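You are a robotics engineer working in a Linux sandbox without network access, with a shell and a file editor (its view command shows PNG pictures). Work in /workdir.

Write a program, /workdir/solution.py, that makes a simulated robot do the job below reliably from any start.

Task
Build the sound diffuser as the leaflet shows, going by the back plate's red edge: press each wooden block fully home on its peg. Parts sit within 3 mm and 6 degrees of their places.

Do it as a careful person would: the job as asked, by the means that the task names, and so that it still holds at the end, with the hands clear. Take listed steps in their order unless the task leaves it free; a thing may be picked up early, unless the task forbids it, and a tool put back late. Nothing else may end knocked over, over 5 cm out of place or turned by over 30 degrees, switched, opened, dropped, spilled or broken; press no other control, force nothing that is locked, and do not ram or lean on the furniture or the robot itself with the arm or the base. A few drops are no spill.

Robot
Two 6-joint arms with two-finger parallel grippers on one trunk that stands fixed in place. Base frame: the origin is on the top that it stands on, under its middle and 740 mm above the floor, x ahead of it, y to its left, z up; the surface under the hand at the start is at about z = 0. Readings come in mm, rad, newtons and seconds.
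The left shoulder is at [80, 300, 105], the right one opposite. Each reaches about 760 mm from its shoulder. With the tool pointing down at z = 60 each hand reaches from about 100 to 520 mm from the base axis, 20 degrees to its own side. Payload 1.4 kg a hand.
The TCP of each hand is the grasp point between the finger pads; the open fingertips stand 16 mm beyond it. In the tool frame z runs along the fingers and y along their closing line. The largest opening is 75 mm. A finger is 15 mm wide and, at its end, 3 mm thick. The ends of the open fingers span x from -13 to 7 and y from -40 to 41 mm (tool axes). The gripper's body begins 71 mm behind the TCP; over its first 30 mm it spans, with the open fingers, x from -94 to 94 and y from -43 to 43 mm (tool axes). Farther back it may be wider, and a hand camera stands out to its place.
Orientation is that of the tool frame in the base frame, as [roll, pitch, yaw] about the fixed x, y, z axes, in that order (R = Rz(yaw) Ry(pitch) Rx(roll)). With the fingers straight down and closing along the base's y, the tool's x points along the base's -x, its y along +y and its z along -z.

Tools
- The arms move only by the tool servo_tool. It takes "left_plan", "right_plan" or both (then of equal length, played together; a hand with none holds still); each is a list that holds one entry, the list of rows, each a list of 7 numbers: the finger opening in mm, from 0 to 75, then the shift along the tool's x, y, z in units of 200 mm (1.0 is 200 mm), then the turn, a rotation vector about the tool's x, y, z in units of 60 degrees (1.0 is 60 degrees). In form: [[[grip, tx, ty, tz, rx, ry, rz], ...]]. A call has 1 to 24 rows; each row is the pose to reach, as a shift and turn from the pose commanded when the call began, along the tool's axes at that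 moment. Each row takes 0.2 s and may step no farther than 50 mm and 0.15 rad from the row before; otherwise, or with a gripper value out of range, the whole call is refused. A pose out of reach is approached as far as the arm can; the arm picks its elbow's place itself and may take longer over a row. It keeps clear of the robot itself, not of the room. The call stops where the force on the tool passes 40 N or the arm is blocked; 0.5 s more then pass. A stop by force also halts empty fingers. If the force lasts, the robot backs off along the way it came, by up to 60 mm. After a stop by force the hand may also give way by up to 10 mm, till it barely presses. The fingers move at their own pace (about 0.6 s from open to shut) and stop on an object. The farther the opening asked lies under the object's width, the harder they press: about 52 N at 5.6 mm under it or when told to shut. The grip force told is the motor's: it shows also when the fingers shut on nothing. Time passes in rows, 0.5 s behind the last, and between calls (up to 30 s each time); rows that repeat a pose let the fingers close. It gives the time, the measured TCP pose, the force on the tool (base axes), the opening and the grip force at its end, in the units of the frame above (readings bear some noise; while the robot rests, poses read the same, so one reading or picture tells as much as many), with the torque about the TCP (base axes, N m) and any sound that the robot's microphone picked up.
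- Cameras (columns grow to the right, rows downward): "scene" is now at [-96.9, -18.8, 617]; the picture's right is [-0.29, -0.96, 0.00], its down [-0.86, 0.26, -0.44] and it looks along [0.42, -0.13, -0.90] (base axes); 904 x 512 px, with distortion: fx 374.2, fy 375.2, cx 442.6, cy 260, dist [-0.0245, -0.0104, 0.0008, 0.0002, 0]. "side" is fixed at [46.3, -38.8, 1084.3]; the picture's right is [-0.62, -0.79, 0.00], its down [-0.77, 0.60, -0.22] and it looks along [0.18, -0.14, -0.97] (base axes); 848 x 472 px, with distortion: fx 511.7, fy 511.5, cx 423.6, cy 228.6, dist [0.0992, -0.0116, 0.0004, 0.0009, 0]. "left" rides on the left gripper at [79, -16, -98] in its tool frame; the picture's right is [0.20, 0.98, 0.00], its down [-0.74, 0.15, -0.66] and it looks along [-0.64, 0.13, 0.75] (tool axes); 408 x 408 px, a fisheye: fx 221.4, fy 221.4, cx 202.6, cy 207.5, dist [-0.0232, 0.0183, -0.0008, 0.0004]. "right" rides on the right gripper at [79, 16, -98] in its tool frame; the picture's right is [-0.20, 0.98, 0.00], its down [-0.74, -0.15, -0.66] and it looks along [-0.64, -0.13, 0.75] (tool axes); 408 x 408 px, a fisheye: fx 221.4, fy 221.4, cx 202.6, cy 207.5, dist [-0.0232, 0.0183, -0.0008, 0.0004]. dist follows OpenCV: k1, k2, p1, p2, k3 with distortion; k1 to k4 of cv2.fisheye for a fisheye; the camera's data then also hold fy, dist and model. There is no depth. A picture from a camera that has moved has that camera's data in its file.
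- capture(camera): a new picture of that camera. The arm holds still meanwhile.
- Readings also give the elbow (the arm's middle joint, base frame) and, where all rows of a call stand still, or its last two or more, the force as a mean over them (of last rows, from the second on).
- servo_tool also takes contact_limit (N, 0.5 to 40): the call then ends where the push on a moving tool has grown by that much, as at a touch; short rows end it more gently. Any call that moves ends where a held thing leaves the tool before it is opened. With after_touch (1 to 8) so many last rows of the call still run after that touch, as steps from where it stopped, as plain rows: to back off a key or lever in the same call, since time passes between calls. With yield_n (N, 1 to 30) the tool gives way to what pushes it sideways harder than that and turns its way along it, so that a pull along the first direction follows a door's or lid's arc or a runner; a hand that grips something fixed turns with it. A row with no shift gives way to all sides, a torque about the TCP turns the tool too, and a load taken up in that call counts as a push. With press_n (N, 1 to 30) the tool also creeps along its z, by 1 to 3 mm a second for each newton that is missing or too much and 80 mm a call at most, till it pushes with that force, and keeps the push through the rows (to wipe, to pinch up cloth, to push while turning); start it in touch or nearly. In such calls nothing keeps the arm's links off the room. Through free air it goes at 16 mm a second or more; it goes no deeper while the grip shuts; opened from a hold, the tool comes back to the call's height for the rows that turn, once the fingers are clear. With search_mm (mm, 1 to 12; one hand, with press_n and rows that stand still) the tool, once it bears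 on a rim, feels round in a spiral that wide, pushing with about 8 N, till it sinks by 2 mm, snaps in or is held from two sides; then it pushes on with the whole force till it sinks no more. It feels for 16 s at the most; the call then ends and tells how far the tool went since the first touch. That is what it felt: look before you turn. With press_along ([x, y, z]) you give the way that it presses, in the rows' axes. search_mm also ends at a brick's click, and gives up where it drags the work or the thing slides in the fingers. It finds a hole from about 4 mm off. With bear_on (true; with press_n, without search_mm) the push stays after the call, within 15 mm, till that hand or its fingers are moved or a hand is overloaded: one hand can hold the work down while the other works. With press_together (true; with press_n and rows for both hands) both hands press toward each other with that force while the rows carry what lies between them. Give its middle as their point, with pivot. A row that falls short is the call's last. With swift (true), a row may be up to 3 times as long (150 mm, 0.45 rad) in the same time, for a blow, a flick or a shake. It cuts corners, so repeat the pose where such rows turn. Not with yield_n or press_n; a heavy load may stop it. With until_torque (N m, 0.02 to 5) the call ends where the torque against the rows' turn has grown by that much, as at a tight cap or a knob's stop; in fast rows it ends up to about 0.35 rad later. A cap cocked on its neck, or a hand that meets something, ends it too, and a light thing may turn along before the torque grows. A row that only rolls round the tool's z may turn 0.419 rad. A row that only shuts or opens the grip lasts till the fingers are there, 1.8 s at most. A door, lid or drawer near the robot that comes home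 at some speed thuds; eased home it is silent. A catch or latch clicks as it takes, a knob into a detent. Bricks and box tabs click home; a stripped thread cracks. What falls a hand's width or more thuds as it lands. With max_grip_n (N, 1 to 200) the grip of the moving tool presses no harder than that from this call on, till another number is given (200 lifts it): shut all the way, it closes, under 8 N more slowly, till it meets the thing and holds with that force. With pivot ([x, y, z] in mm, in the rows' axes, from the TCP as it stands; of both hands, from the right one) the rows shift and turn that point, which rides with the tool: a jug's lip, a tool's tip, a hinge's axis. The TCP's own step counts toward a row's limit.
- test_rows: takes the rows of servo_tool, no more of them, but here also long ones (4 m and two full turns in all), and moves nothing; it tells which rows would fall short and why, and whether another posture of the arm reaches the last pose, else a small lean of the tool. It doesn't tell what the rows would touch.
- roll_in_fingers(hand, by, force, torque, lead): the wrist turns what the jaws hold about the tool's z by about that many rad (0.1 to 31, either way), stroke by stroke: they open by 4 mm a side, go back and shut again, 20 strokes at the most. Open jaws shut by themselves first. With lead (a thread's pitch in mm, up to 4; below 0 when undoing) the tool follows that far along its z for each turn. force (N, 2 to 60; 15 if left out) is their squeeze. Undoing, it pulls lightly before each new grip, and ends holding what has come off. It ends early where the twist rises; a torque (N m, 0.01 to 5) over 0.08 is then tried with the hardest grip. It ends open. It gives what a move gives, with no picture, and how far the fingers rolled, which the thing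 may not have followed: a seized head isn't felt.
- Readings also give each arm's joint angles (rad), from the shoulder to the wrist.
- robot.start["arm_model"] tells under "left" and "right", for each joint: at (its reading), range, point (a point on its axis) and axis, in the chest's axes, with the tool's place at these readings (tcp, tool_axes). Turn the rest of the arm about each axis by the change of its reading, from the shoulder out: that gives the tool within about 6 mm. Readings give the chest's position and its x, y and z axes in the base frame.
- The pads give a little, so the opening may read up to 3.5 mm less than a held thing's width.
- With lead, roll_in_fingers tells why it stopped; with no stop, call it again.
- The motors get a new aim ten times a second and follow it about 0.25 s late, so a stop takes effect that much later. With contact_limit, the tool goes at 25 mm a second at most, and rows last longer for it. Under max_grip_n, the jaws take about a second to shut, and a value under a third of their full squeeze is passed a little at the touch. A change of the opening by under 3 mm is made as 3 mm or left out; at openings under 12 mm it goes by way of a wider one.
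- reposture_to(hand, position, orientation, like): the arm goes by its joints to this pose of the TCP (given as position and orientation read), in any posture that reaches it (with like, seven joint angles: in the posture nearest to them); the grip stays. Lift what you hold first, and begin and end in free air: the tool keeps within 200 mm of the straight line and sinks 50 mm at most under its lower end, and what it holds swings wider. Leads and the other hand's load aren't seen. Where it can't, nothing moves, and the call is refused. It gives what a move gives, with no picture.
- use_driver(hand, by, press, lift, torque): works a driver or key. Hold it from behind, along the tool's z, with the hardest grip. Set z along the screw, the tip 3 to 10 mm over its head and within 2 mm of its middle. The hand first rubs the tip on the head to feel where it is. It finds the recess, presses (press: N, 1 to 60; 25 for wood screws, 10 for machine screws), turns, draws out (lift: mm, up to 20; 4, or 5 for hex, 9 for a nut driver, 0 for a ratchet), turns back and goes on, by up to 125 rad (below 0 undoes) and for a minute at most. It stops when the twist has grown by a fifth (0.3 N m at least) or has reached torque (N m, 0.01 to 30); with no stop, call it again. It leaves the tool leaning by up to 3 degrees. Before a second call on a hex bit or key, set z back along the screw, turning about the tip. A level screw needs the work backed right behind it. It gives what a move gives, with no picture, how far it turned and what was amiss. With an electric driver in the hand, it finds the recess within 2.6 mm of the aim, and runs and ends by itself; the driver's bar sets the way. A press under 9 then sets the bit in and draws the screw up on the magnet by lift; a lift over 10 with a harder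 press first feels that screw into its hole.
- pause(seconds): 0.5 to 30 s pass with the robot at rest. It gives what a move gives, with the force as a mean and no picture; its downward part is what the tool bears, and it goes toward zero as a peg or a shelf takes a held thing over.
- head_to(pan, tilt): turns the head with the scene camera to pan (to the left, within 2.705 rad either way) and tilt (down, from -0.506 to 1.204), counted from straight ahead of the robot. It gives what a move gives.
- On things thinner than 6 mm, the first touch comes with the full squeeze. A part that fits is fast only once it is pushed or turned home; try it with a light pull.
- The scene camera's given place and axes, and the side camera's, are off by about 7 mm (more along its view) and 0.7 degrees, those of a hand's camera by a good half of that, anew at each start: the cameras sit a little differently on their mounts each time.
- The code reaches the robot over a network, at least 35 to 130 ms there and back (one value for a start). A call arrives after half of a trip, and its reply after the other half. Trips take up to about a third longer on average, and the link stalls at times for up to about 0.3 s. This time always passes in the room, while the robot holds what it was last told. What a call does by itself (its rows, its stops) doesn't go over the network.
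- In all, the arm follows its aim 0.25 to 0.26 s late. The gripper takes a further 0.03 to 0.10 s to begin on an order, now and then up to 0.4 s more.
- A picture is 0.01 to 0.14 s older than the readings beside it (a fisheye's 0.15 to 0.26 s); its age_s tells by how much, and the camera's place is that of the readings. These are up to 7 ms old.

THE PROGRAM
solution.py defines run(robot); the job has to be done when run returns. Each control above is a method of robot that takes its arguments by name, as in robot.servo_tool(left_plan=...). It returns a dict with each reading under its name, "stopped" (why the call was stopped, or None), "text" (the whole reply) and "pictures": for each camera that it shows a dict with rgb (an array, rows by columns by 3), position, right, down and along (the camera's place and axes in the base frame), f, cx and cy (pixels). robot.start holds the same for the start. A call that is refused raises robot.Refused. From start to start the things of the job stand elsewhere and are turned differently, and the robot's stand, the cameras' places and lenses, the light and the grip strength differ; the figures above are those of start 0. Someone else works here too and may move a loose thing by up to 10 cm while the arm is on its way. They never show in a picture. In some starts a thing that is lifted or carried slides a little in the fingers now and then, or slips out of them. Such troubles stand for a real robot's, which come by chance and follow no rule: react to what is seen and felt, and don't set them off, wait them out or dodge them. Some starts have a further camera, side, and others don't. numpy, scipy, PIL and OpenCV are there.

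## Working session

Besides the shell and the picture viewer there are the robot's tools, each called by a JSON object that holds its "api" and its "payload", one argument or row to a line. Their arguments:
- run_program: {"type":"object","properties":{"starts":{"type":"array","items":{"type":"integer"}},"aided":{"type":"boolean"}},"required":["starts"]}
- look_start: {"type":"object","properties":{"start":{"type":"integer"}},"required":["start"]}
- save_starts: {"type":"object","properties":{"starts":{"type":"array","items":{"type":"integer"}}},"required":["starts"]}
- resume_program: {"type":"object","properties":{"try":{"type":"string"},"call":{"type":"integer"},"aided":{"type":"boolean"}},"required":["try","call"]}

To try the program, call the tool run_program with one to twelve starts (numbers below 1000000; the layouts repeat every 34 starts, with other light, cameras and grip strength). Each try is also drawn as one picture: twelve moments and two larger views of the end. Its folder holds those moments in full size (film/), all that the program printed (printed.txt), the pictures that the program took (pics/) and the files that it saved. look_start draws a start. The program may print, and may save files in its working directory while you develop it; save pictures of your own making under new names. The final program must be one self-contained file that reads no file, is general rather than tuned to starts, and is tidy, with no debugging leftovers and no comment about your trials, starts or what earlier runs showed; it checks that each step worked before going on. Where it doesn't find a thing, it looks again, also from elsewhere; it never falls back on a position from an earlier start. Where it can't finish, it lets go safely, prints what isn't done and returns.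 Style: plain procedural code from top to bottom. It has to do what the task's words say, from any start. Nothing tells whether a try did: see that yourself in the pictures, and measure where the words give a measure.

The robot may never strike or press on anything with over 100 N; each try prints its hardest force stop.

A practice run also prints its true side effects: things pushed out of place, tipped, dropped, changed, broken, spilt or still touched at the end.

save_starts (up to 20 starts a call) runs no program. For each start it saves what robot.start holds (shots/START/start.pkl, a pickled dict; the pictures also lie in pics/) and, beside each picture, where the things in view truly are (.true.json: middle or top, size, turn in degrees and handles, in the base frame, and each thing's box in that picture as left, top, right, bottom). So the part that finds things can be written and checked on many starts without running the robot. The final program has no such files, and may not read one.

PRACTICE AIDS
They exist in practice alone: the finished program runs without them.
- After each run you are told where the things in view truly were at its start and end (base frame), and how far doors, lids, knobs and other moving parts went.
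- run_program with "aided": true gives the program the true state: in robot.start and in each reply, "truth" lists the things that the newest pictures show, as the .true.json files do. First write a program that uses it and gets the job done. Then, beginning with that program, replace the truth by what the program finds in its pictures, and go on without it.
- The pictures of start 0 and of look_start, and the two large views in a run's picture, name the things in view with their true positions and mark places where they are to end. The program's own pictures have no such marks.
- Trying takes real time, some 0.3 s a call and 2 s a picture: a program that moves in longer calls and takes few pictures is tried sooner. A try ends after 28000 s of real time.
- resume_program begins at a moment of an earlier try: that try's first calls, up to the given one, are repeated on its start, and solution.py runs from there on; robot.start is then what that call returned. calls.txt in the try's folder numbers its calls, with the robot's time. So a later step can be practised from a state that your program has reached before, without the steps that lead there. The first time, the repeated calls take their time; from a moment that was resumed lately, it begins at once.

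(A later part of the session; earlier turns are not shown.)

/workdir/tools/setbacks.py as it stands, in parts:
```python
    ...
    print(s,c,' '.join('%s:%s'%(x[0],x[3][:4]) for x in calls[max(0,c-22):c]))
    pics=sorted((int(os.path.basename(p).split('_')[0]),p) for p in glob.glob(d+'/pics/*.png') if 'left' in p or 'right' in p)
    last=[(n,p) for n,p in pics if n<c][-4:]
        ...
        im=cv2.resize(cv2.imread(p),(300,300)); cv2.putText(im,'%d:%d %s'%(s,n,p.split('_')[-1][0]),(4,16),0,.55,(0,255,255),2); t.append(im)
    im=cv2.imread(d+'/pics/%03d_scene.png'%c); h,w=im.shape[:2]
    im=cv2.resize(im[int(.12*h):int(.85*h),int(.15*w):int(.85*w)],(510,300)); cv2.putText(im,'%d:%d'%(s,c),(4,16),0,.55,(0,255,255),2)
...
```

View /tmp/setb0.png

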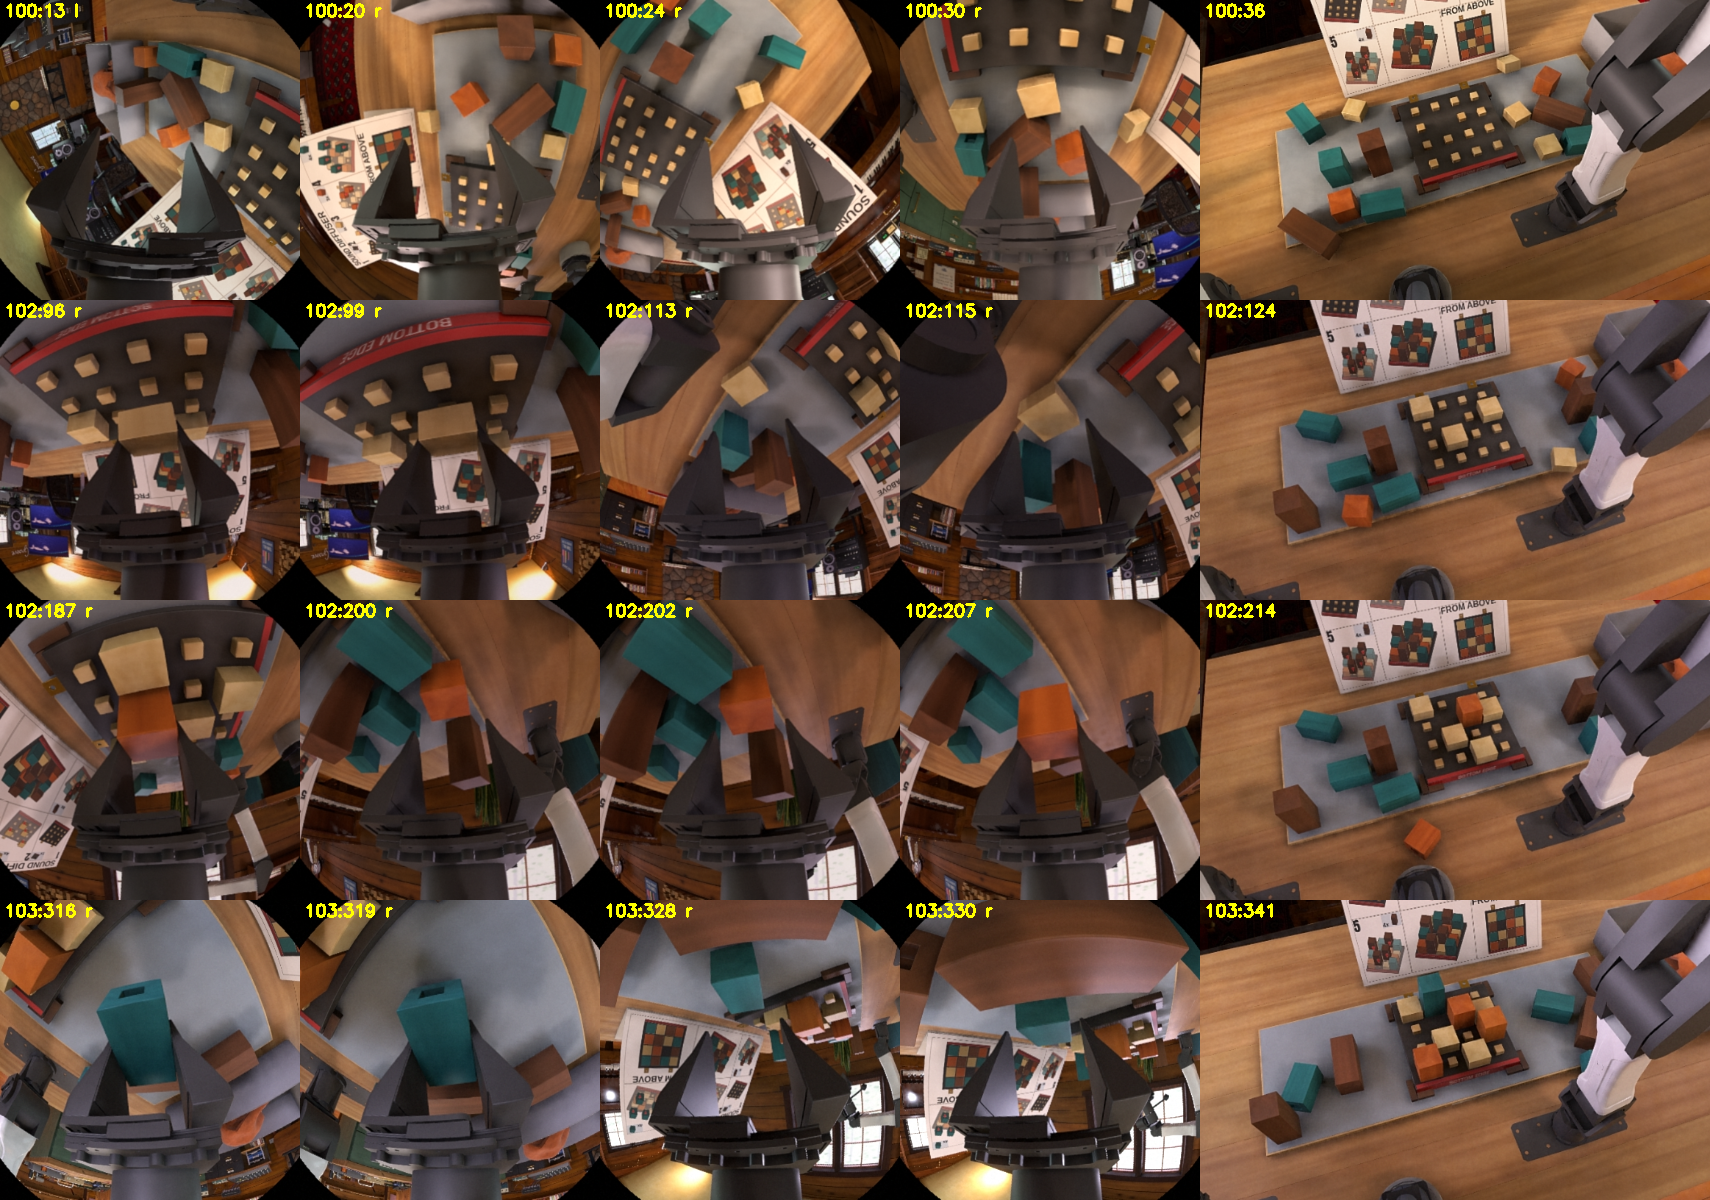

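View /tmp/setb1.png

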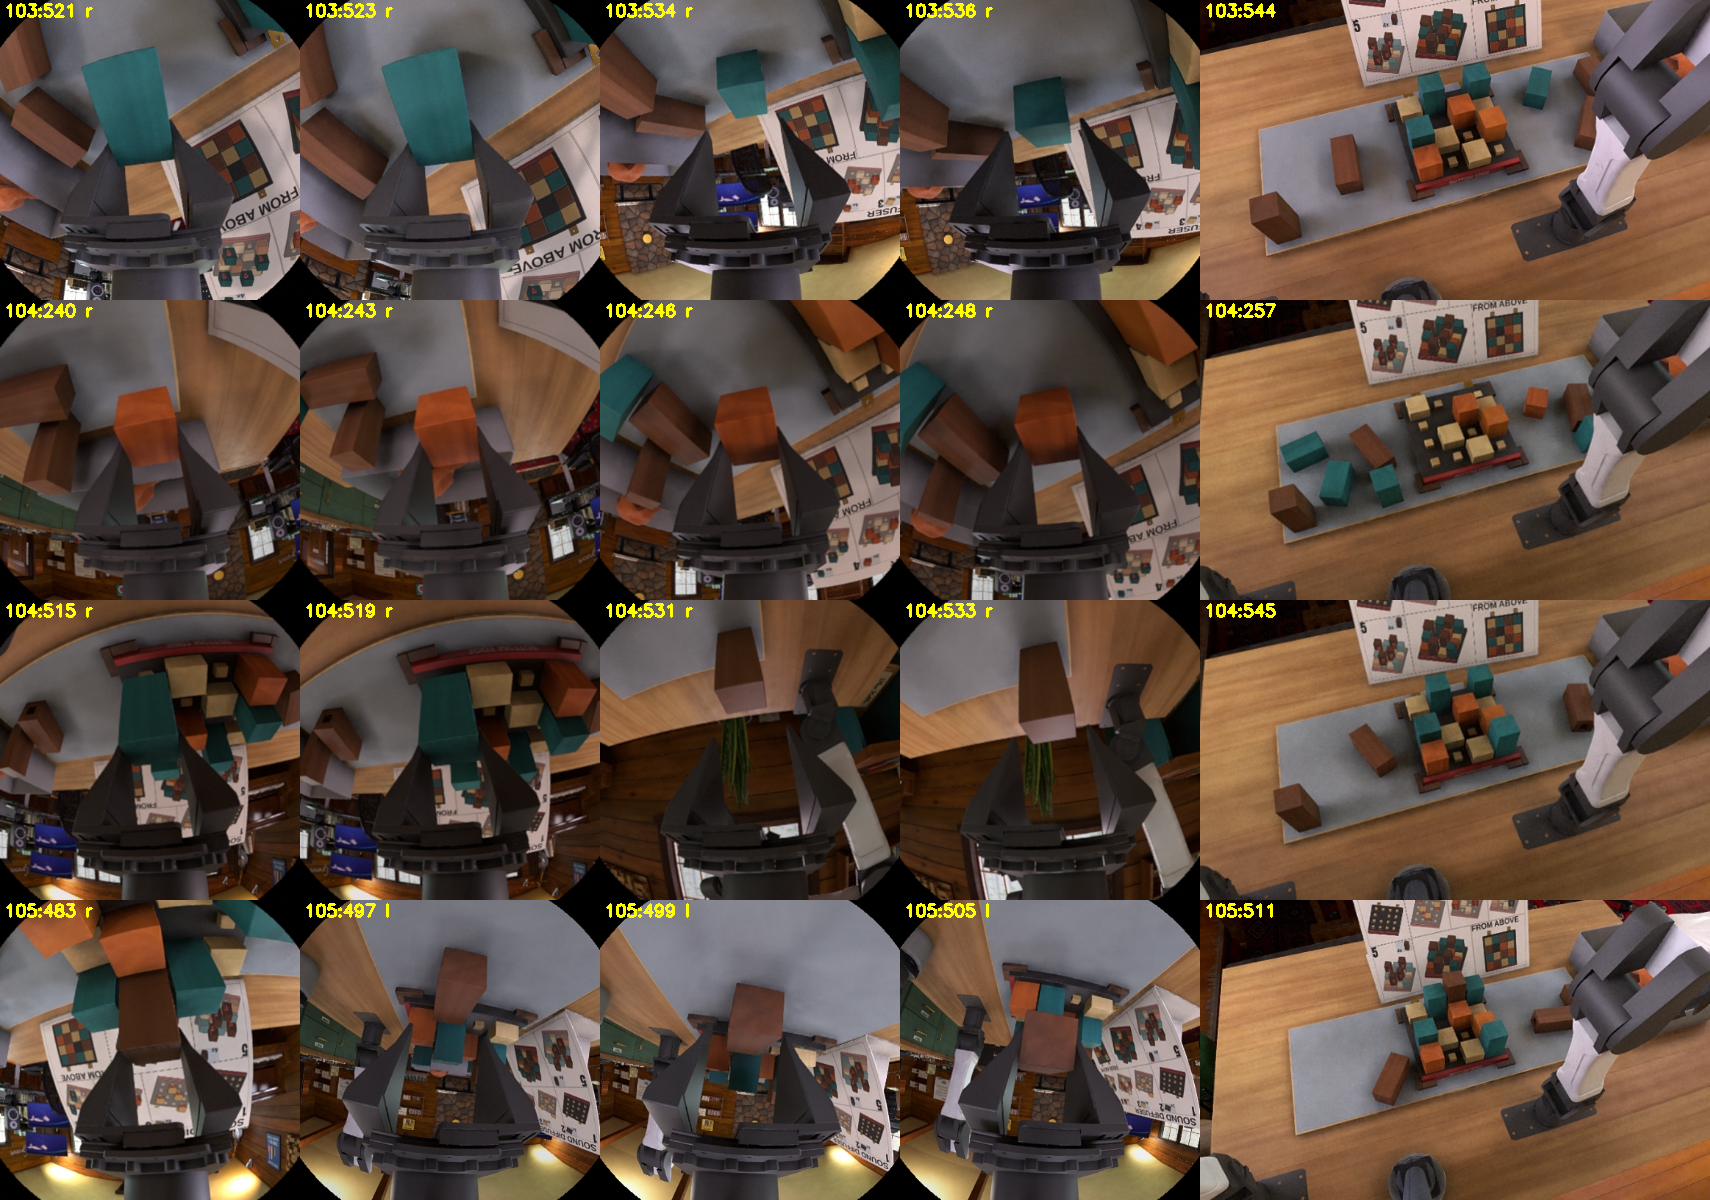

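View /tmp/setb2.png

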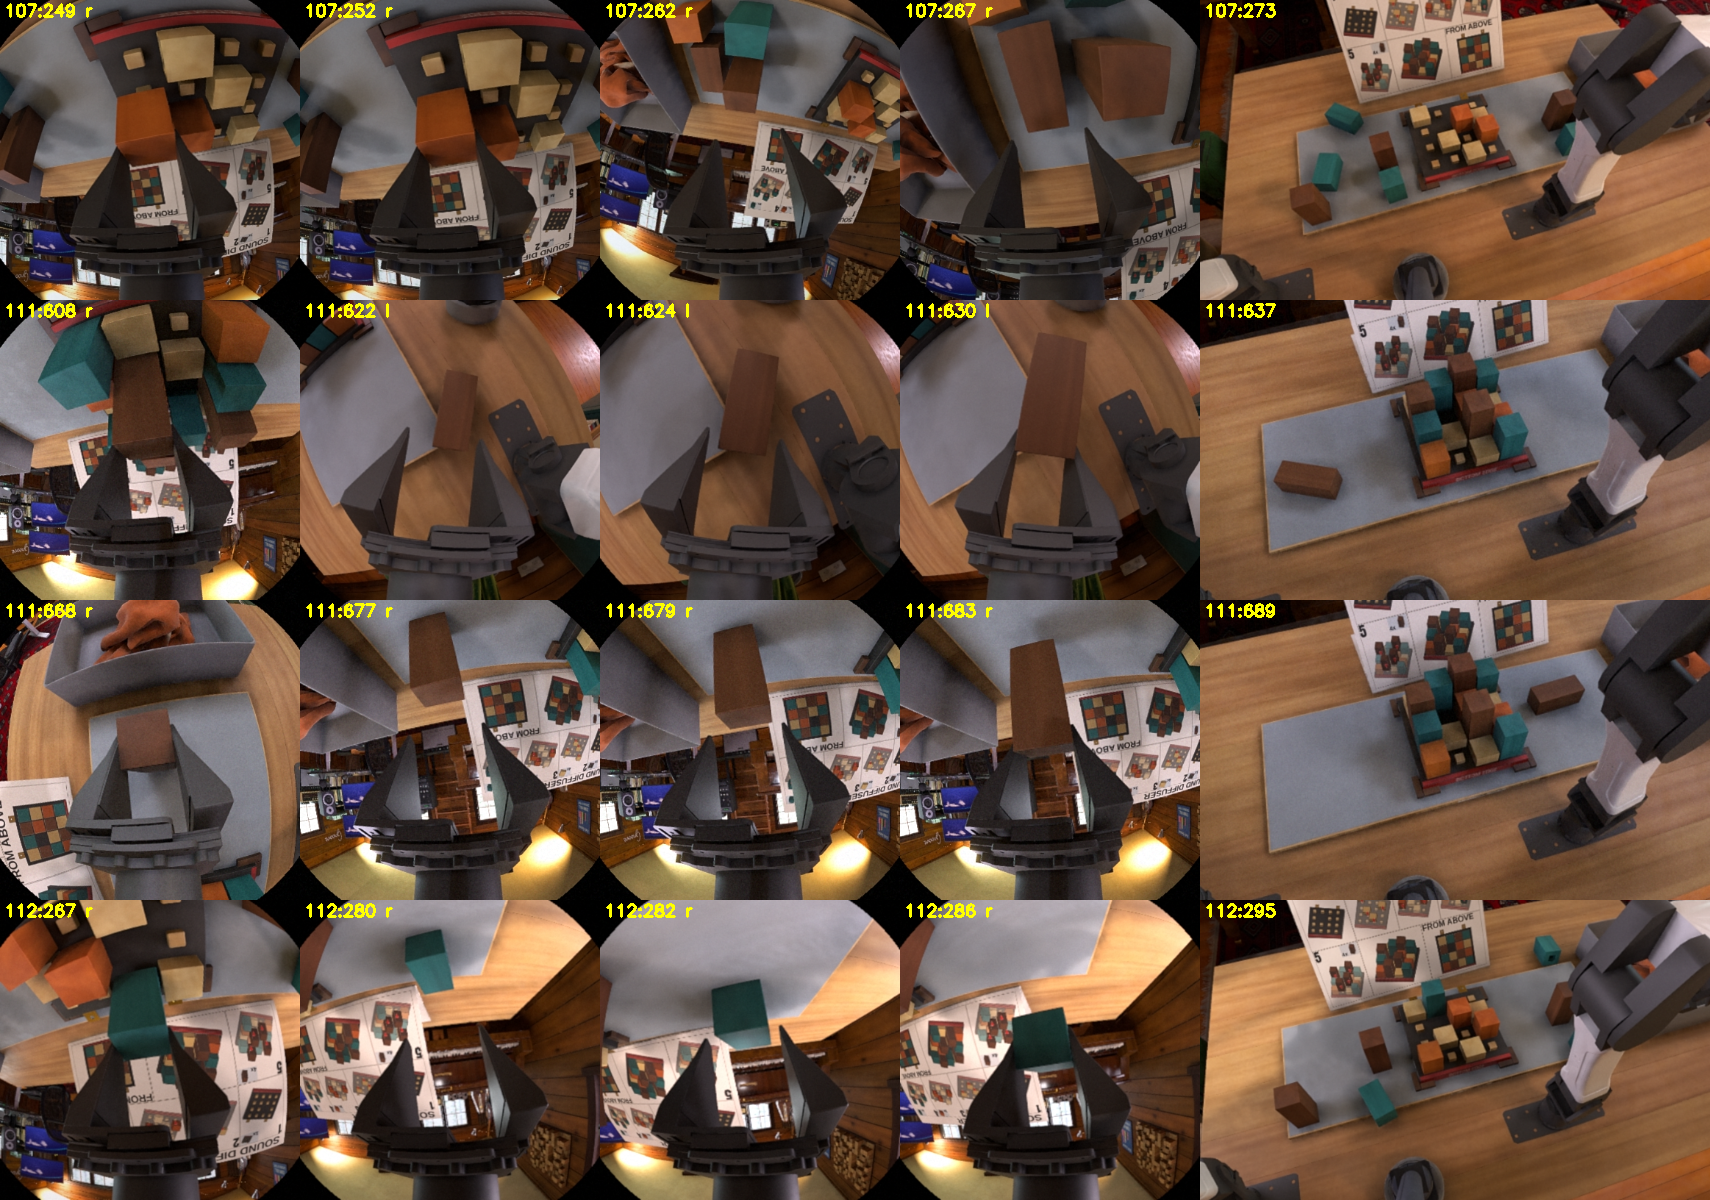

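{"api": "run_program", "payload": {
  "starts": [4,29,113,115,118,120,122,124,126,129,133,135]
}}

```text
start 4: the simulator could not run this start; take another

start 29: the simulator could not run this start; take another

start 113: the program ran to its end; ended at 1232 s after 864 calls; force stops 1, the hardest at 40 N; side effects: none; picture: runs/026_start113/film.png
truly, at the start (base frame, mm): orange diffuser block middle [370.0, -307.0, 37.0], turned 132.0 degrees; brown diffuser block middle [269.0, 108.0, 62.0], turned -87.0 degrees; beige diffuser block middle [269.0, -229.0, 25.0], turned -88.0 degrees; teal diffuser block middle [171.0, 74.0, 33.0], turned -180.0 degrees; teal diffuser block middle [240.0, 197.0, 33.0], turned -12.0 degrees; beige diffuser block middle [154.0, -240.0, 23.0], turned 49.0 degrees; brown diffuser block middle [256.0, -298.0, 33.0], turned 150.0 degrees; orange diffuser block middle [161.0, 171.0, 37.0], turned 179.0 degrees; brown diffuser block middle [262.0, -380.0, 33.0], turned -62.0 degrees; orange diffuser block middle [193.0, -387.0, 37.0], turned -89.0 degrees; beige diffuser block middle [428.0, 88.0, 25.0], turned 163.0 degrees; beige diffuser block middle [345.0, -208.0, 25.0], turned 178.0 degrees; teal diffuser block middle [385.0, 172.0, 33.0], turned 169.0 degrees; brown diffuser block middle [178.0, 257.0, 33.0], turned 109.0 degrees; teal diffuser block middle [150.0, -320.0, 31.0], turned -180.0 degrees; diffuser back plate middle [306.0, -60.0, 27.0], turned -90.0 degrees
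truly, at the end (base frame, mm): orange diffuser block middle [317.0, -83.0, 55.0], turned -179.0 degrees; brown diffuser block middle [362.0, -83.0, 80.0], turned 0.0 degrees; beige diffuser block middle [317.0, -128.0, 43.0], turned -180.0 degrees; teal diffuser block middle [272.0, 7.0, 68.0], turned 90.0 degrees; teal diffuser block middle [362.0, -128.0, 68.0], turned -179.0 degrees; beige diffuser block middle [227.0, -83.0, 43.0], turned -180.0 degrees; brown diffuser block middle [317.0, 7.0, 80.0], turned -180.0 degrees; orange diffuser block middle [272.0, -128.0, 55.0], turned 90.0 degrees; brown diffuser block middle [272.0, -83.0, 80.0], turned 1.0 degrees; orange diffuser block middle [227.0, 7.0, 55.0], turned 89.0 degrees; beige diffuser block middle [272.0, -38.0, 43.0], turned -180.0 degrees; beige diffuser block middle [362.0, 7.0, 43.0], turned 91.0 degrees; teal diffuser block middle [362.0, -38.0, 68.0], turned 180.0 degrees; brown diffuser block middle [227.0, -38.0, 80.0], turned -179.0 degrees; teal diffuser block middle [227.0, -128.0, 68.0], turned -179.0 degrees; orange t-shirt middle [306.0, -585.0, 36.0], its own corners (two of the hem, then the upper outer ends) [[310.0, -664.0, 5.0], [302.0, -592.0, 5.0], [404.0, -536.0, 5.0], [229.0, -640.0, 5.0]], the middle of its top edge [329.0, -501.0, 9.0], 20% lying open

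start 115: the program ran to its end; ended at 854 s after 654 calls; force stops 0; side effects: none; picture: runs/026_start115/film.png
truly, at the start (base frame, mm): orange diffuser block middle [425.0, -461.0, 37.0], turned -29.0 degrees; brown diffuser block middle [269.0, 8.0, 62.0], turned -87.0 degrees; beige diffuser block middle [269.0, -329.0, 25.0], turned -88.0 degrees; teal diffuser block middle [197.0, 7.0, 50.0], turned -86.0 degrees; teal diffuser block middle [268.0, 136.0, 33.0], turned -21.0 degrees; beige diffuser block middle [197.0, -327.0, 25.0], turned -92.0 degrees; brown diffuser block middle [270.0, -407.0, 62.0], turned -94.0 degrees; orange diffuser block middle [161.0, 75.0, 37.0], turned 69.0 degrees; brown diffuser block middle [313.0, -483.0, 33.0], turned 131.0 degrees; orange diffuser block middle [193.0, -487.0, 37.0], turned -89.0 degrees; beige diffuser block middle [345.0, 9.0, 25.0], turned -91.0 degrees; beige diffuser block middle [367.0, -336.0, 25.0], turned 158.0 degrees; teal diffuser block middle [358.0, 123.0, 33.0], turned -42.0 degrees; brown diffuser block middle [139.0, 156.0, 30.0], turned 180.0 degrees; teal diffuser block middle [176.0, -397.0, 33.0], turned -176.0 degrees; diffuser back plate middle [306.0, -160.0, 27.0], turned -90.0 degrees
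truly, at the end (base frame, mm): orange diffuser block middle [318.0, -182.0, 55.0], turned 90.0 degrees; brown diffuser block middle [363.0, -182.0, 80.0], turned 180.0 degrees; beige diffuser block middle [318.0, -227.0, 43.0], turned 90.0 degrees; teal diffuser block middle [363.0, -137.0, 68.0], turned -90.0 degrees; teal diffuser block middle [273.0, -92.0, 68.0], turned 91.0 degrees; beige diffuser block middle [273.0, -137.0, 43.0], turned -179.0 degrees; brown diffuser block middle [318.0, -92.0, 80.0], turned -90.0 degrees; orange diffuser block middle [273.0, -227.0, 55.0], turned 1.0 degrees; brown diffuser block middle [228.0, -137.0, 80.0], turned 89.0 degrees; orange diffuser block middle [228.0, -92.0, 55.0], turned 90.0 degrees; beige diffuser block middle [228.0, -182.0, 43.0], turned -90.0 degrees; beige diffuser block middle [363.0, -92.0, 43.0], turned -179.0 degrees; teal diffuser block middle [363.0, -227.0, 68.0], turned 90.0 degrees; brown diffuser block middle [273.0, -182.0, 80.0], turned 90.0 degrees; teal diffuser block middle [228.0, -227.0, 68.0], turned 90.0 degrees; orange t-shirt middle [306.0, -685.0, 36.0], its own corners (two of the hem, then the upper outer ends) [[310.0, -764.0, 5.0], [302.0, -692.0, 5.0], [404.0, -636.0, 5.0], [229.0, -740.0, 5.0]], the middle of its top edge [329.0, -601.0, 9.0], 20% lying open

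start 118: the program ran to its end; ended at 861 s after 682 calls; force stops 0; side effects: none; picture: runs/026_start118/film.png
truly, at the start (base frame, mm): orange diffuser block middle [426.0, -466.0, 37.0], turned -139.0 degrees; brown diffuser block middle [271.0, -5.0, 33.0], turned 177.0 degrees; beige diffuser block middle [280.0, -321.0, 25.0], turned -166.0 degrees; teal diffuser block middle [197.0, 7.0, 50.0], turned -86.0 degrees; teal diffuser block middle [267.0, 71.0, 33.0], turned 170.0 degrees; beige diffuser block middle [168.0, -340.0, 25.0], turned -151.0 degrees; brown diffuser block middle [316.0, -406.0, 33.0], turned -108.0 degrees; orange diffuser block middle [187.0, 103.0, 37.0], turned -126.0 degrees; brown diffuser block middle [271.0, -489.0, 62.0], turned -89.0 degrees; orange diffuser block middle [123.0, -505.0, 21.0], turned -65.0 degrees; beige diffuser block middle [427.0, 1.0, 25.0], turned -11.0 degrees; beige diffuser block middle [393.0, -378.0, 25.0], turned -115.0 degrees; teal diffuser block middle [355.0, 71.0, 33.0], turned -114.0 degrees; brown diffuser block middle [195.0, 169.0, 62.0], turned -88.0 degrees; teal diffuser block middle [193.0, -409.0, 50.0], turned -91.0 degrees; orange t-shirt middle [306.0, -685.0, 36.0], its own corners (two of the hem, then the upper outer ends) [[310.0, -764.0, 5.0], [302.0, -692.0, 5.0], [404.0, -636.0, 5.0], [229.0, -740.0, 5.0]], the middle of its top edge [329.0, -601.0, 9.0], 20% lying open
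truly, at the end (base frame, mm): orange diffuser block middle [317.0, -183.0, 55.0], turned -90.0 degrees; brown diffuser block middle [272.0, -183.0, 80.0], turned 0.0 degrees; beige diffuser block middle [317.0, -228.0, 43.0], turned -90.0 degrees; teal diffuser block middle [362.0, -138.0, 68.0], turned -180.0 degrees; teal diffuser block middle [272.0, -93.0, 68.0], turned 0.0 degrees; beige diffuser block middle [227.0, -183.0, 43.0], turned -89.0 degrees; brown diffuser block middle [227.0, -138.0, 80.0], turned 180.0 degrees; orange diffuser block middle [272.0, -228.0, 55.0], turned -180.0 degrees; brown diffuser block middle [362.0, -183.0, 80.0], turned 0.0 degrees; orange diffuser block middle [227.0, -93.0, 55.0], turned -180.0 degrees; beige diffuser block middle [272.0, -138.0, 43.0], turned -90.0 degrees; beige diffuser block middle [362.0, -93.0, 43.0], turned -89.0 degrees; teal diffuser block middle [227.0, -228.0, 68.0], turned 1.0 degrees; brown diffuser block middle [317.0, -93.0, 80.0], turned -180.0 degrees; teal diffuser block middle [362.0, -228.0, 68.0], turned 0.0 degrees; orange t-shirt middle [306.0, -685.0, 36.0], its own corners (two of the hem, then the upper outer ends) [[310.0, -764.0, 5.0], [302.0, -692.0, 5.0], [404.0, -636.0, 5.0], [229.0, -740.0, 5.0]], the middle of its top edge [329.0, -601.0, 9.0], 20% lying open

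start 120: the simulator could not run this start; take another

start 122: the simulator could not run this start; take another

start 124: the program ran to its end; ended at 899 s after 668 calls; force stops 0; side effects: none; picture: runs/026_start124/film.png
truly, at the start (base frame, mm): orange diffuser block middle [386.0, -415.0, 37.0], turned 23.0 degrees; brown diffuser block middle [269.0, 58.0, 62.0], turned -87.0 degrees; beige diffuser block middle [264.0, -296.0, 25.0], turned -170.0 degrees; teal diffuser block middle [197.0, 57.0, 50.0], turned -86.0 degrees; teal diffuser block middle [312.0, 151.0, 33.0], turned -107.0 degrees; beige diffuser block middle [165.0, -261.0, 25.0], turned -164.0 degrees; brown diffuser block middle [308.0, -363.0, 33.0], turned 73.0 degrees; orange diffuser block middle [195.0, 139.0, 37.0], turned -89.0 degrees; brown diffuser block middle [271.0, -439.0, 62.0], turned -89.0 degrees; orange diffuser block middle [193.0, -437.0, 37.0], turned -89.0 degrees; beige diffuser block middle [361.0, 44.0, 25.0], turned -128.0 degrees; beige diffuser block middle [422.0, -262.0, 25.0], turned 139.0 degrees; teal diffuser block middle [378.0, 132.0, 33.0], turned 36.0 degrees; brown diffuser block middle [195.0, 219.0, 62.0], turned -88.0 degrees; teal diffuser block middle [186.0, -371.0, 33.0], turned -117.0 degrees; diffuser back plate middle [306.0, -110.0, 27.0], turned -90.0 degrees
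truly, at the end (base frame, mm): orange diffuser block middle [317.0, -133.0, 55.0], turned -180.0 degrees; brown diffuser block middle [362.0, -133.0, 80.0], turned 0.0 degrees; beige diffuser block middle [272.0, -88.0, 43.0], turned 90.0 degrees; teal diffuser block middle [362.0, -88.0, 68.0], turned -91.0 degrees; teal diffuser block middle [272.0, -43.0, 68.0], turned 90.0 degrees; beige diffuser block middle [227.0, -133.0, 43.0], turned -180.0 degrees; brown diffuser block middle [227.0, -88.0, 80.0], turned -90.0 degrees; orange diffuser block middle [272.0, -178.0, 55.0], turned -179.0 degrees; brown diffuser block middle [317.0, -43.0, 80.0], turned -91.0 degrees; orange diffuser block middle [227.0, -43.0, 55.0], turned 90.0 degrees; beige diffuser block middle [317.0, -178.0, 43.0], turned -179.0 degrees; beige diffuser block middle [362.0, -43.0, 43.0], turned -179.0 degrees; teal diffuser block middle [362.0, -178.0, 68.0], turned 90.0 degrees; brown diffuser block middle [272.0, -133.0, 80.0], turned -180.0 degrees; teal diffuser block middle [227.0, -178.0, 68.0], turned 90.0 degrees; orange t-shirt middle [306.0, -635.0, 36.0], its own corners (two of the hem, then the upper outer ends) [[310.0, -714.0, 5.0], [302.0, -642.0, 5.0], [404.0, -586.0, 5.0], [229.0, -690.0, 5.0]], the middle of its top edge [329.0, -551.0, 9.0], 20% lying open

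start 126: the program ran to its end; ended at 943 s after 749 calls; force stops 0; side effects: none; picture: runs/026_start126/film.png
truly, at the start (base frame, mm): orange diffuser block middle [372.0, -413.0, 37.0], turned 95.0 degrees; brown diffuser block middle [268.0, 36.0, 33.0], turned -48.0 degrees; beige diffuser block middle [269.0, -329.0, 25.0], turned -88.0 degrees; teal diffuser block middle [186.0, 3.0, 33.0], turned 177.0 degrees; teal diffuser block middle [296.0, 152.0, 33.0], turned -89.0 degrees; beige diffuser block middle [197.0, -327.0, 25.0], turned -92.0 degrees; brown diffuser block middle [249.0, -458.0, 33.0], turned 41.0 degrees; orange diffuser block middle [166.0, 73.0, 37.0], turned 39.0 degrees; brown diffuser block middle [318.0, -474.0, 33.0], turned 43.0 degrees; orange diffuser block middle [161.0, -487.0, 37.0], turned -172.0 degrees; beige diffuser block middle [345.0, 9.0, 25.0], turned -91.0 degrees; beige diffuser block middle [408.0, -342.0, 25.0], turned -105.0 degrees; teal diffuser block middle [413.0, 107.0, 33.0], turned 60.0 degrees; brown diffuser block middle [195.0, 169.0, 62.0], turned -88.0 degrees; teal diffuser block middle [171.0, -428.0, 33.0], turned -179.0 degrees; diffuser back plate middle [306.0, -160.0, 27.0], turned -90.0 degrees
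truly, at the end (base frame, mm): orange diffuser block middle [227.0, -92.0, 55.0], turned -180.0 degrees; brown diffuser block middle [227.0, -137.0, 80.0], turned 90.0 degrees; beige diffuser block middle [362.0, -93.0, 43.0], turned 1.0 degrees; teal diffuser block middle [272.0, -92.0, 68.0], turned 0.0 degrees; teal diffuser block middle [362.0, -228.0, 68.0], turned -90.0 degrees; beige diffuser block middle [227.0, -182.0, 43.0], turned -90.0 degrees; brown diffuser block middle [272.0, -182.0, 80.0], turned -180.0 degrees; orange diffuser block middle [317.0, -182.0, 55.0], turned 0.0 degrees; brown diffuser block middle [317.0, -92.0, 80.0], turned 180.0 degrees; orange diffuser block middle [272.0, -227.0, 55.0], turned -90.0 degrees; beige diffuser block middle [272.0, -137.0, 43.0], turned -90.0 degrees; beige diffuser block middle [317.0, -227.0, 43.0], turned -179.0 degrees; teal diffuser block middle [362.0, -138.0, 68.0], turned 0.0 degrees; brown diffuser block middle [362.0, -183.0, 80.0], turned -180.0 degrees; teal diffuser block middle [227.0, -227.0, 68.0], turned 0.0 degrees; orange t-shirt middle [306.0, -685.0, 36.0], its own corners (two of the hem, then the upper outer ends) [[310.0, -764.0, 5.0], [302.0, -692.0, 5.0], [404.0, -636.0, 5.0], [229.0, -740.0, 5.0]], the middle of its top edge [329.0, -601.0, 9.0], 20% lying open

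start 129: the program ran to its end; ended at 950 s after 715 calls; force stops 0; side effects: none; picture: runs/026_start129/film.png
truly, at the start (base frame, mm): orange diffuser block middle [368.0, -371.0, 37.0], turned 5.0 degrees; brown diffuser block middle [260.0, 78.0, 33.0], turned 94.0 degrees; beige diffuser block middle [279.0, -261.0, 25.0], turned -170.0 degrees; teal diffuser block middle [189.0, 38.0, 33.0], turned 1.0 degrees; teal diffuser block middle [266.0, 169.0, 33.0], turned -158.0 degrees; beige diffuser block middle [197.0, -277.0, 25.0], turned -92.0 degrees; brown diffuser block middle [278.0, -372.0, 33.0], turned 28.0 degrees; orange diffuser block middle [149.0, 154.0, 34.0], turned -64.0 degrees; brown diffuser block middle [271.0, -439.0, 62.0], turned -89.0 degrees; orange diffuser block middle [193.0, -437.0, 37.0], turned -89.0 degrees; beige diffuser block middle [422.0, 88.0, 25.0], turned -97.0 degrees; beige diffuser block middle [345.0, -279.0, 25.0], turned -91.0 degrees; teal diffuser block middle [348.0, 105.0, 33.0], turned 120.0 degrees; brown diffuser block middle [195.0, 219.0, 62.0], turned -88.0 degrees; teal diffuser block middle [182.0, -365.0, 33.0], turned -164.0 degrees; diffuser back plate middle [306.0, -110.0, 27.0], turned -90.0 degrees
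truly, at the end (base frame, mm): orange diffuser block middle [317.0, -133.0, 55.0], turned 90.0 degrees; brown diffuser block middle [272.0, -133.0, 80.0], turned -180.0 degrees; beige diffuser block middle [317.0, -178.0, 43.0], turned -90.0 degrees; teal diffuser block middle [272.0, -43.0, 68.0], turned 91.0 degrees; teal diffuser block middle [362.0, -178.0, 68.0], turned 90.0 degrees; beige diffuser block middle [227.0, -133.0, 43.0], turned -180.0 degrees; brown diffuser block middle [227.0, -88.0, 80.0], turned -89.0 degrees; orange diffuser block middle [227.0, -43.0, 55.0], turned -90.0 degrees; brown diffuser block middle [362.0, -133.0, 80.0], turned -89.0 degrees; orange diffuser block middle [272.0, -178.0, 55.0], turned -90.0 degrees; beige diffuser block middle [272.0, -88.0, 43.0], turned -90.0 degrees; beige diffuser block middle [362.0, -43.0, 43.0], turned -90.0 degrees; teal diffuser block middle [362.0, -88.0, 68.0], turned 1.0 degrees; brown diffuser block middle [317.0, -43.0, 80.0], turned 180.0 degrees; teal diffuser block middle [227.0, -178.0, 68.0], turned 91.0 degrees; orange t-shirt middle [306.0, -635.0, 36.0], its own corners (two of the hem, then the upper outer ends) [[310.0, -714.0, 5.0], [302.0, -642.0, 5.0], [404.0, -586.0, 5.0], [229.0, -690.0, 5.0]], the middle of its top edge [329.0, -551.0, 9.0], 20% lying open

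start 133: the program ran to its end; ended at 850 s after 645 calls; force stops 0; side effects: none; picture: runs/026_start133/film.png
truly, at the start (base frame, mm): orange diffuser block middle [406.0, -449.0, 37.0], turned -70.0 degrees; brown diffuser block middle [269.0, 8.0, 62.0], turned -87.0 degrees; beige diffuser block middle [269.0, -329.0, 25.0], turned -88.0 degrees; teal diffuser block middle [199.0, -20.0, 33.0], turned -180.0 degrees; teal diffuser block middle [271.0, 88.0, 50.0], turned -92.0 degrees; beige diffuser block middle [197.0, -327.0, 25.0], turned -92.0 degrees; brown diffuser block middle [300.0, -398.0, 33.0], turned -34.0 degrees; orange diffuser block middle [192.0, 109.0, 37.0], turned 81.0 degrees; brown diffuser block middle [324.0, -484.0, 33.0], turned -176.0 degrees; orange diffuser block middle [193.0, -487.0, 37.0], turned -89.0 degrees; beige diffuser block middle [405.0, 33.0, 25.0], turned 172.0 degrees; beige diffuser block middle [399.0, -317.0, 25.0], turned -103.0 degrees; teal diffuser block middle [418.0, 123.0, 33.0], turned -52.0 degrees; brown diffuser block middle [195.0, 169.0, 62.0], turned -88.0 degrees; teal diffuser block middle [193.0, -409.0, 50.0], turned -91.0 degrees; diffuser back plate middle [306.0, -160.0, 27.0], turned -90.0 degrees
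truly, at the end (base frame, mm): orange diffuser block middle [317.0, -183.0, 55.0], turned 0.0 degrees; brown diffuser block middle [362.0, -183.0, 80.0], turned 180.0 degrees; beige diffuser block middle [317.0, -228.0, 43.0], turned 0.0 degrees; teal diffuser block middle [227.0, -228.0, 68.0], turned 90.0 degrees; teal diffuser block middle [362.0, -138.0, 68.0], turned -180.0 degrees; beige diffuser block middle [227.0, -183.0, 43.0], turned 0.0 degrees; brown diffuser block middle [227.0, -138.0, 80.0], turned 91.0 degrees; orange diffuser block middle [272.0, -228.0, 55.0], turned 1.0 degrees; brown diffuser block middle [272.0, -183.0, 80.0], turned 91.0 degrees; orange diffuser block middle [227.0, -93.0, 55.0], turned 90.0 degrees; beige diffuser block middle [272.0, -138.0, 43.0], turned 91.0 degrees; beige diffuser block middle [362.0, -93.0, 43.0], turned -90.0 degrees; teal diffuser block middle [272.0, -93.0, 68.0], turned 0.0 degrees; brown diffuser block middle [317.0, -93.0, 80.0], turned -180.0 degrees; teal diffuser block middle [362.0, -228.0, 68.0], turned 0.0 degrees; orange t-shirt middle [306.0, -685.0, 36.0], its own corners (two of the hem, then the upper outer ends) [[310.0, -764.0, 5.0], [302.0, -692.0, 5.0], [404.0, -636.0, 5.0], [229.0, -740.0, 5.0]], the middle of its top edge [329.0, -601.0, 9.0], 20% lying open

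start 135: the program ran to its end; ended at 1008 s after 783 calls; force stops 0; side effects: none; picture: runs/026_start135/film.png
truly, at the start (base frame, mm): orange diffuser block middle [375.0, -384.0, 37.0], turned 12.0 degrees; brown diffuser block middle [242.0, 15.0, 33.0], turned -107.0 degrees; beige diffuser block middle [289.0, -320.0, 25.0], turned 109.0 degrees; teal diffuser block middle [152.0, 20.0, 31.0], turned -180.0 degrees; teal diffuser block middle [275.0, 121.0, 33.0], turned -30.0 degrees; beige diffuser block middle [200.0, -296.0, 25.0], turned 94.0 degrees; brown diffuser block middle [270.0, -407.0, 62.0], turned -94.0 degrees; orange diffuser block middle [195.0, 89.0, 37.0], turned -89.0 degrees; brown diffuser block middle [323.0, -471.0, 33.0], turned 17.0 degrees; orange diffuser block middle [193.0, -487.0, 37.0], turned -89.0 degrees; beige diffuser block middle [345.0, 9.0, 25.0], turned -91.0 degrees; beige diffuser block middle [360.0, -299.0, 25.0], turned 94.0 degrees; teal diffuser block middle [418.0, 67.0, 33.0], turned -54.0 degrees; brown diffuser block middle [167.0, 149.0, 33.0], turned 176.0 degrees; teal diffuser block middle [174.0, -398.0, 33.0], turned -167.0 degrees; diffuser back plate middle [306.0, -160.0, 27.0], turned -90.0 degrees
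truly, at the end (base frame, mm): orange diffuser block middle [318.0, -183.0, 55.0], turned -180.0 degrees; brown diffuser block middle [273.0, -183.0, 80.0], turned -90.0 degrees; beige diffuser block middle [318.0, -228.0, 43.0], turned 90.0 degrees; teal diffuser block middle [363.0, -138.0, 68.0], turned 91.0 degrees; teal diffuser block middle [363.0, -228.0, 68.0], turned 90.0 degrees; beige diffuser block middle [228.0, -183.0, 43.0], turned -90.0 degrees; brown diffuser block middle [363.0, -183.0, 80.0], turned -90.0 degrees; orange diffuser block middle [273.0, -228.0, 55.0], turned -179.0 degrees; brown diffuser block middle [228.0, -138.0, 80.0], turned 90.0 degrees; orange diffuser block middle [228.0, -93.0, 55.0], turned 90.0 degrees; beige diffuser block middle [273.0, -138.0, 43.0], turned -180.0 degrees; beige diffuser block middle [363.0, -93.0, 43.0], turned -180.0 degrees; teal diffuser block middle [273.0, -93.0, 68.0], turned -90.0 degrees; brown diffuser block middle [318.0, -93.0, 80.0], turned 0.0 degrees; teal diffuser block middle [228.0, -228.0, 68.0], turned -90.0 degrees; orange t-shirt middle [306.0, -685.0, 36.0], its own corners (two of the hem, then the upper outer ends) [[310.0, -764.0, 5.0], [302.0, -692.0, 5.0], [404.0, -636.0, 5.0], [229.0, -740.0, 5.0]], the middle of its top edge [329.0, -601.0, 9.0], 20% lying open
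```

```bash
cd /workdir && cat > /tmp/ends026.txt <<'E'
113 -60 o 317 -83 55 -179;r 362 -83 80 0;b 317 -128 43 -180;t 272 7 68 90;t 362 -128 68 -179;b 227 -83 43 -180;r 317 7 80 -180;o 272 -128 55 90;r 272 -83 80 1;o 227 7 55 89;b 272 -38 43 -180;b 362 7 43 91;t 362 -38 68 180;r 227 -38 80 -179;t 227 -128 68 -179
115 -160 o 318 -182 55 90;r 363 -182 80 180;b 318 -227 43 90;t 363 -137 68 -90;t 273 -92 68 91;b 273 -137 43 -179;r 318 -92 80 -90;o 273 -227 55 1;r 228 -137 80 89;o 228 -92 55 90;b 228 -182 43 -90;b 363 -92 43 -179;t 363 -227 68 90;r 273 -182 80 90;t 228 -227 68 90
118 -160 o 317 -183 55 -90;r 272 -183 80 0;b 317 -228 43 -90;t 362 -138 68 -180;t 272 -93 68 0;b 227 -183 43 -89;r 227 -138 80 180;o 272 -228 55 -180;r 362 -183 80 0;o 227 -93 55 -180;b 272 -138 43 -90;b 362 -93 43 -89;t 227 -228 68 1;r 317 -93 80 -180;t 362 -228 68 0
124 -110 o 317 -133 55 -180;r 362 -133 80 0;b 272 -88 43 90;t 362 -88 68 -91;t 272 -43 68 90;b 227 -133 43 -180;r 227 -88 80 -90;o 272 -178 55 -179;r 317 -43 80 -91;o 227 -43 55 90;b 317 -178 43 -179;b 362 -43 43 -179;t 362 -178 68 90;r 272 -133 80 -180;t 227 -178 68 90
126 -160 o 227 -92 55 -180;r 227 -137 80 90;b 362 -93 43 1;t 272 -92 68 0;t 362 -228 68 -90;b 227 -182 43 -90;r 272 -182 80 -180;o 317 -182 55 0;r 317 -92 80 180;o 272 -227 55 -90;b 272 -137 43 -90;b 317 -227 43 -179;t 362 -138 68 0;r 362 -183 80 -180;t 227 -227 68 0
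129 -110 o 317 -133 55 90;r 272 -133 80 -180;b 317 -178 43 -90;t 272 -43 68 91;t 362 -178 68 90;b 227 -133 43 -180;r 227 -88 80 -89;o 227 -43 55 -90;r 362 -133 80 -89;o 272 -178 55 -90;b 272 -88 43 -90;b 362 -43 43 -90;t 362 -88 68 1;r 317 -43 80 180;t 227 -178 68 91
133 -160 o 317 -183 55 0;r 362 -183 80 180;b 317 -228 43 0;t 227 -228 68 90;t 362 -138 68 -180;b 227 -183 43 0;r 227 -138 80 91;o 272 -228 55 1;r 272 -183 80 91;o 227 -93 55 90;b 272 -138 43 91;b 362 -93 43 -90;t 272 -93 68 0;r 317 -93 80 -180;t 362 -228 68 0
135 -160 o 318 -183 55 -180;r 273 -183 80 -90;b 318 -228 43 90;t 363 -138 68 91;t 363 -228 68 90;b 228 -183 43 -90;r 363 -183 80 -90;o 273 -228 55 -179;r 228 -138 80 90;o 228 -93 55 90;b 273 -138 43 -180;b 363 -93 43 -180;t 273 -93 68 -90;r 318 -93 80 0;t 228 -228 68 -90
E
python3 - <<'P'
import numpy as np
D=['btrt','r-ob','tbro','orbt']; Z=dict(b=43,o=55,t=68,r=80)
for l in open('/tmp/ends026.txt'):
    s,y0,rest=l.split(' ',2); got=[x.split() for x in rest.strip().split(';')]
    want={(i,j):(D[i][j],np.array([362-45*i,float(y0)+66-45*j+0.5,Z.get(D[i][j],0)])) for i in range(4) for j in range(4) if D[i][j]!='-'}
    ok=0;w=0;wz=0;wa=0
    for k,(c,p) in want.items():
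        m=[g for g in got if g[0]==c and np.linalg.norm(np.array(g[1:4],float)-p)<3]
        if len(m)==1:
            g=m[0]; a=abs((float(g[4])+45)%90-45); ok+=a<6
            w=max(w,np.linalg.norm(np.array(g[1:4],float)-p)); wz=max(wz,abs(float(g[3])-p[2])); wa=max(wa,a)
    print(s,ok,'of 15; worst %.1f mm, height %.0f mm, %.0f deg'%(w,wz,wa))
P
for d in runs/026_*; do [ -f $d/calls.txt ] && echo "$d printed:[$(cat $d/printed.txt | tr '\n' '|')] scene pics: $(ls $d/pics | grep 'scene.png' | sed 's/_scene.png//' | tr '\n' ' ')"; done; md5sum solution.py runs/026_start135/solution.py
```

```text
113 15 of 15; worst 0.5 mm, height 0 mm, 1 deg
115 15 of 15; worst 1.8 mm, height 0 mm, 1 deg
118 15 of 15; worst 0.5 mm, height 0 mm, 1 deg
124 15 of 15; worst 0.5 mm, height 0 mm, 1 deg
126 15 of 15; worst 1.5 mm, height 0 mm, 1 deg
129 15 of 15; worst 0.5 mm, height 0 mm, 1 deg
133 15 of 15; worst 0.5 mm, height 0 mm, 1 deg
135 15 of 15; worst 1.1 mm, height 0 mm, 1 deg
runs/026_start113 printed:[] scene pics: 000 002 009 534 707 
runs/026_start115 printed:[] scene pics: 000 002 009 
runs/026_start118 printed:[] scene pics: 000 002 008 
runs/026_start124 printed:[] scene pics: 000 002 009 
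runs/026_start126 printed:[] scene pics: 000 002 009 
runs/026_start129 printed:[] scene pics: 000 002 009 
runs/026_start133 printed:[] scene pics: 000 002 008 
runs/026_start135 printed:[] scene pics: 000 002 008 
f28fa09beccc01c4ca6673b778716dfb  solution.py
f28fa09beccc01c4ca6673b778716dfb  runs/026_start135/solution.py
```

View /workdir/runs/026_start113/film.png

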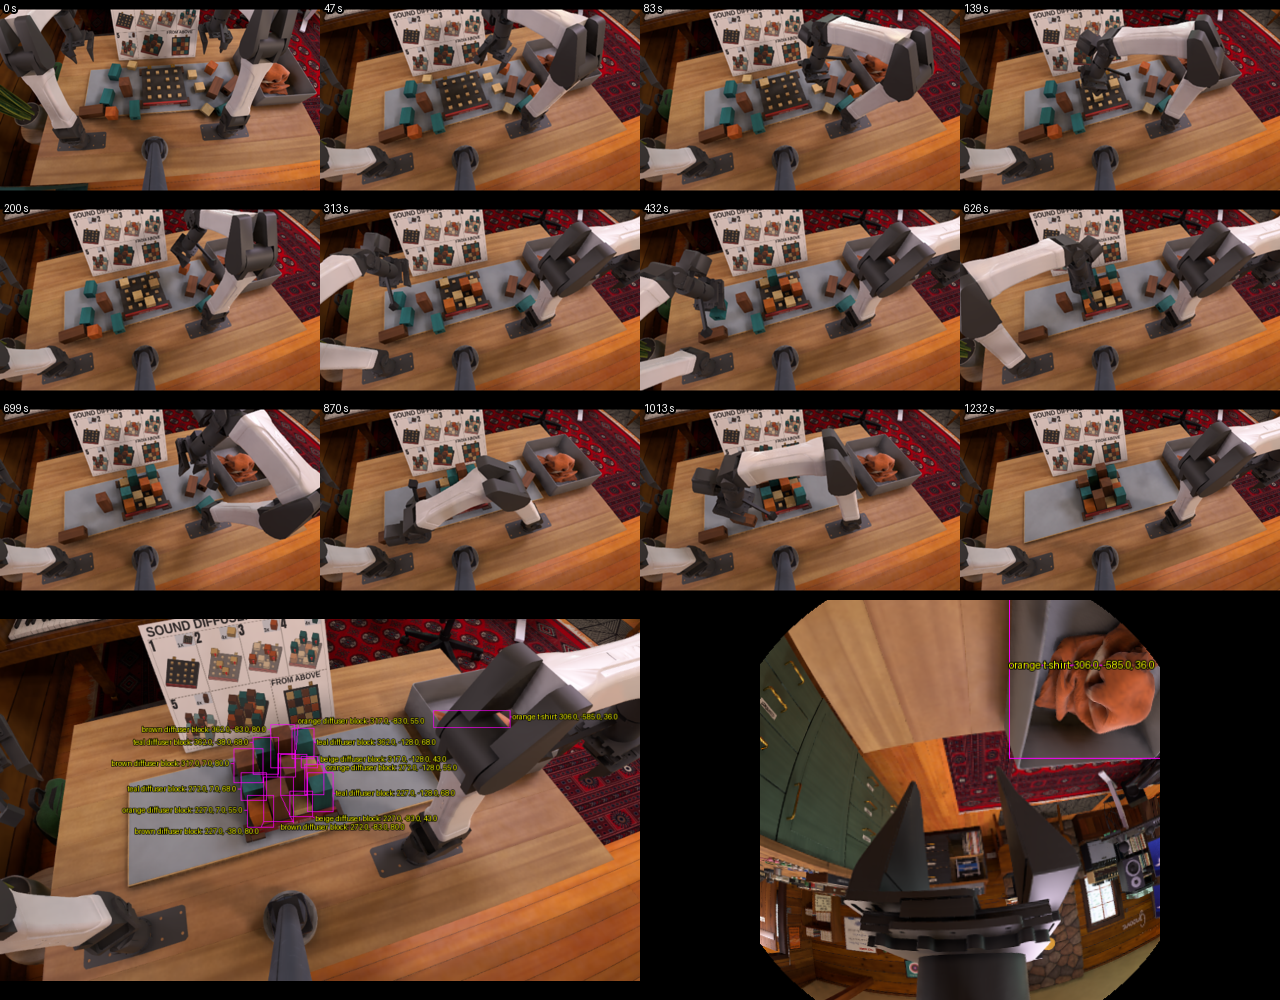

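```bash
cd /workdir && python3 - <<'P'
import glob,os,cv2,numpy as np
rows=[];d='runs/026_start113'
for c in (534,707):
    pics=sorted((int(os.path.basename(p).split('_')[0]),p) for p in glob.glob(d+'/pics/*.png') if 'left' in p or 'right' in p)
    t=[]
    for n,p in [(n,p) for n,p in pics if n<c][-4:]:
        im=cv2.resize(cv2.imread(p),(300,300)); cv2.putText(im,'%d %s'%(n,p.split('_')[-1][0]),(4,16),0,.55,(0,255,255),2); t.append(im)
    im=cv2.imread(d+'/pics/%03d_scene.png'%c); h,w=im.shape[:2]
    rows.append(np.hstack(t+[cv2.resize(im[int(.12*h):int(.85*h),int(.15*w):int(.85*w)],(510,300))]))
cv2.imwrite('/tmp/setb3.png',np.vstack(rows))
P
grep -n -i -E "#.*(start [0-9]|trial|run [0-9]|earlier|tried)" solution.py | head
```

```text
(no output)
```

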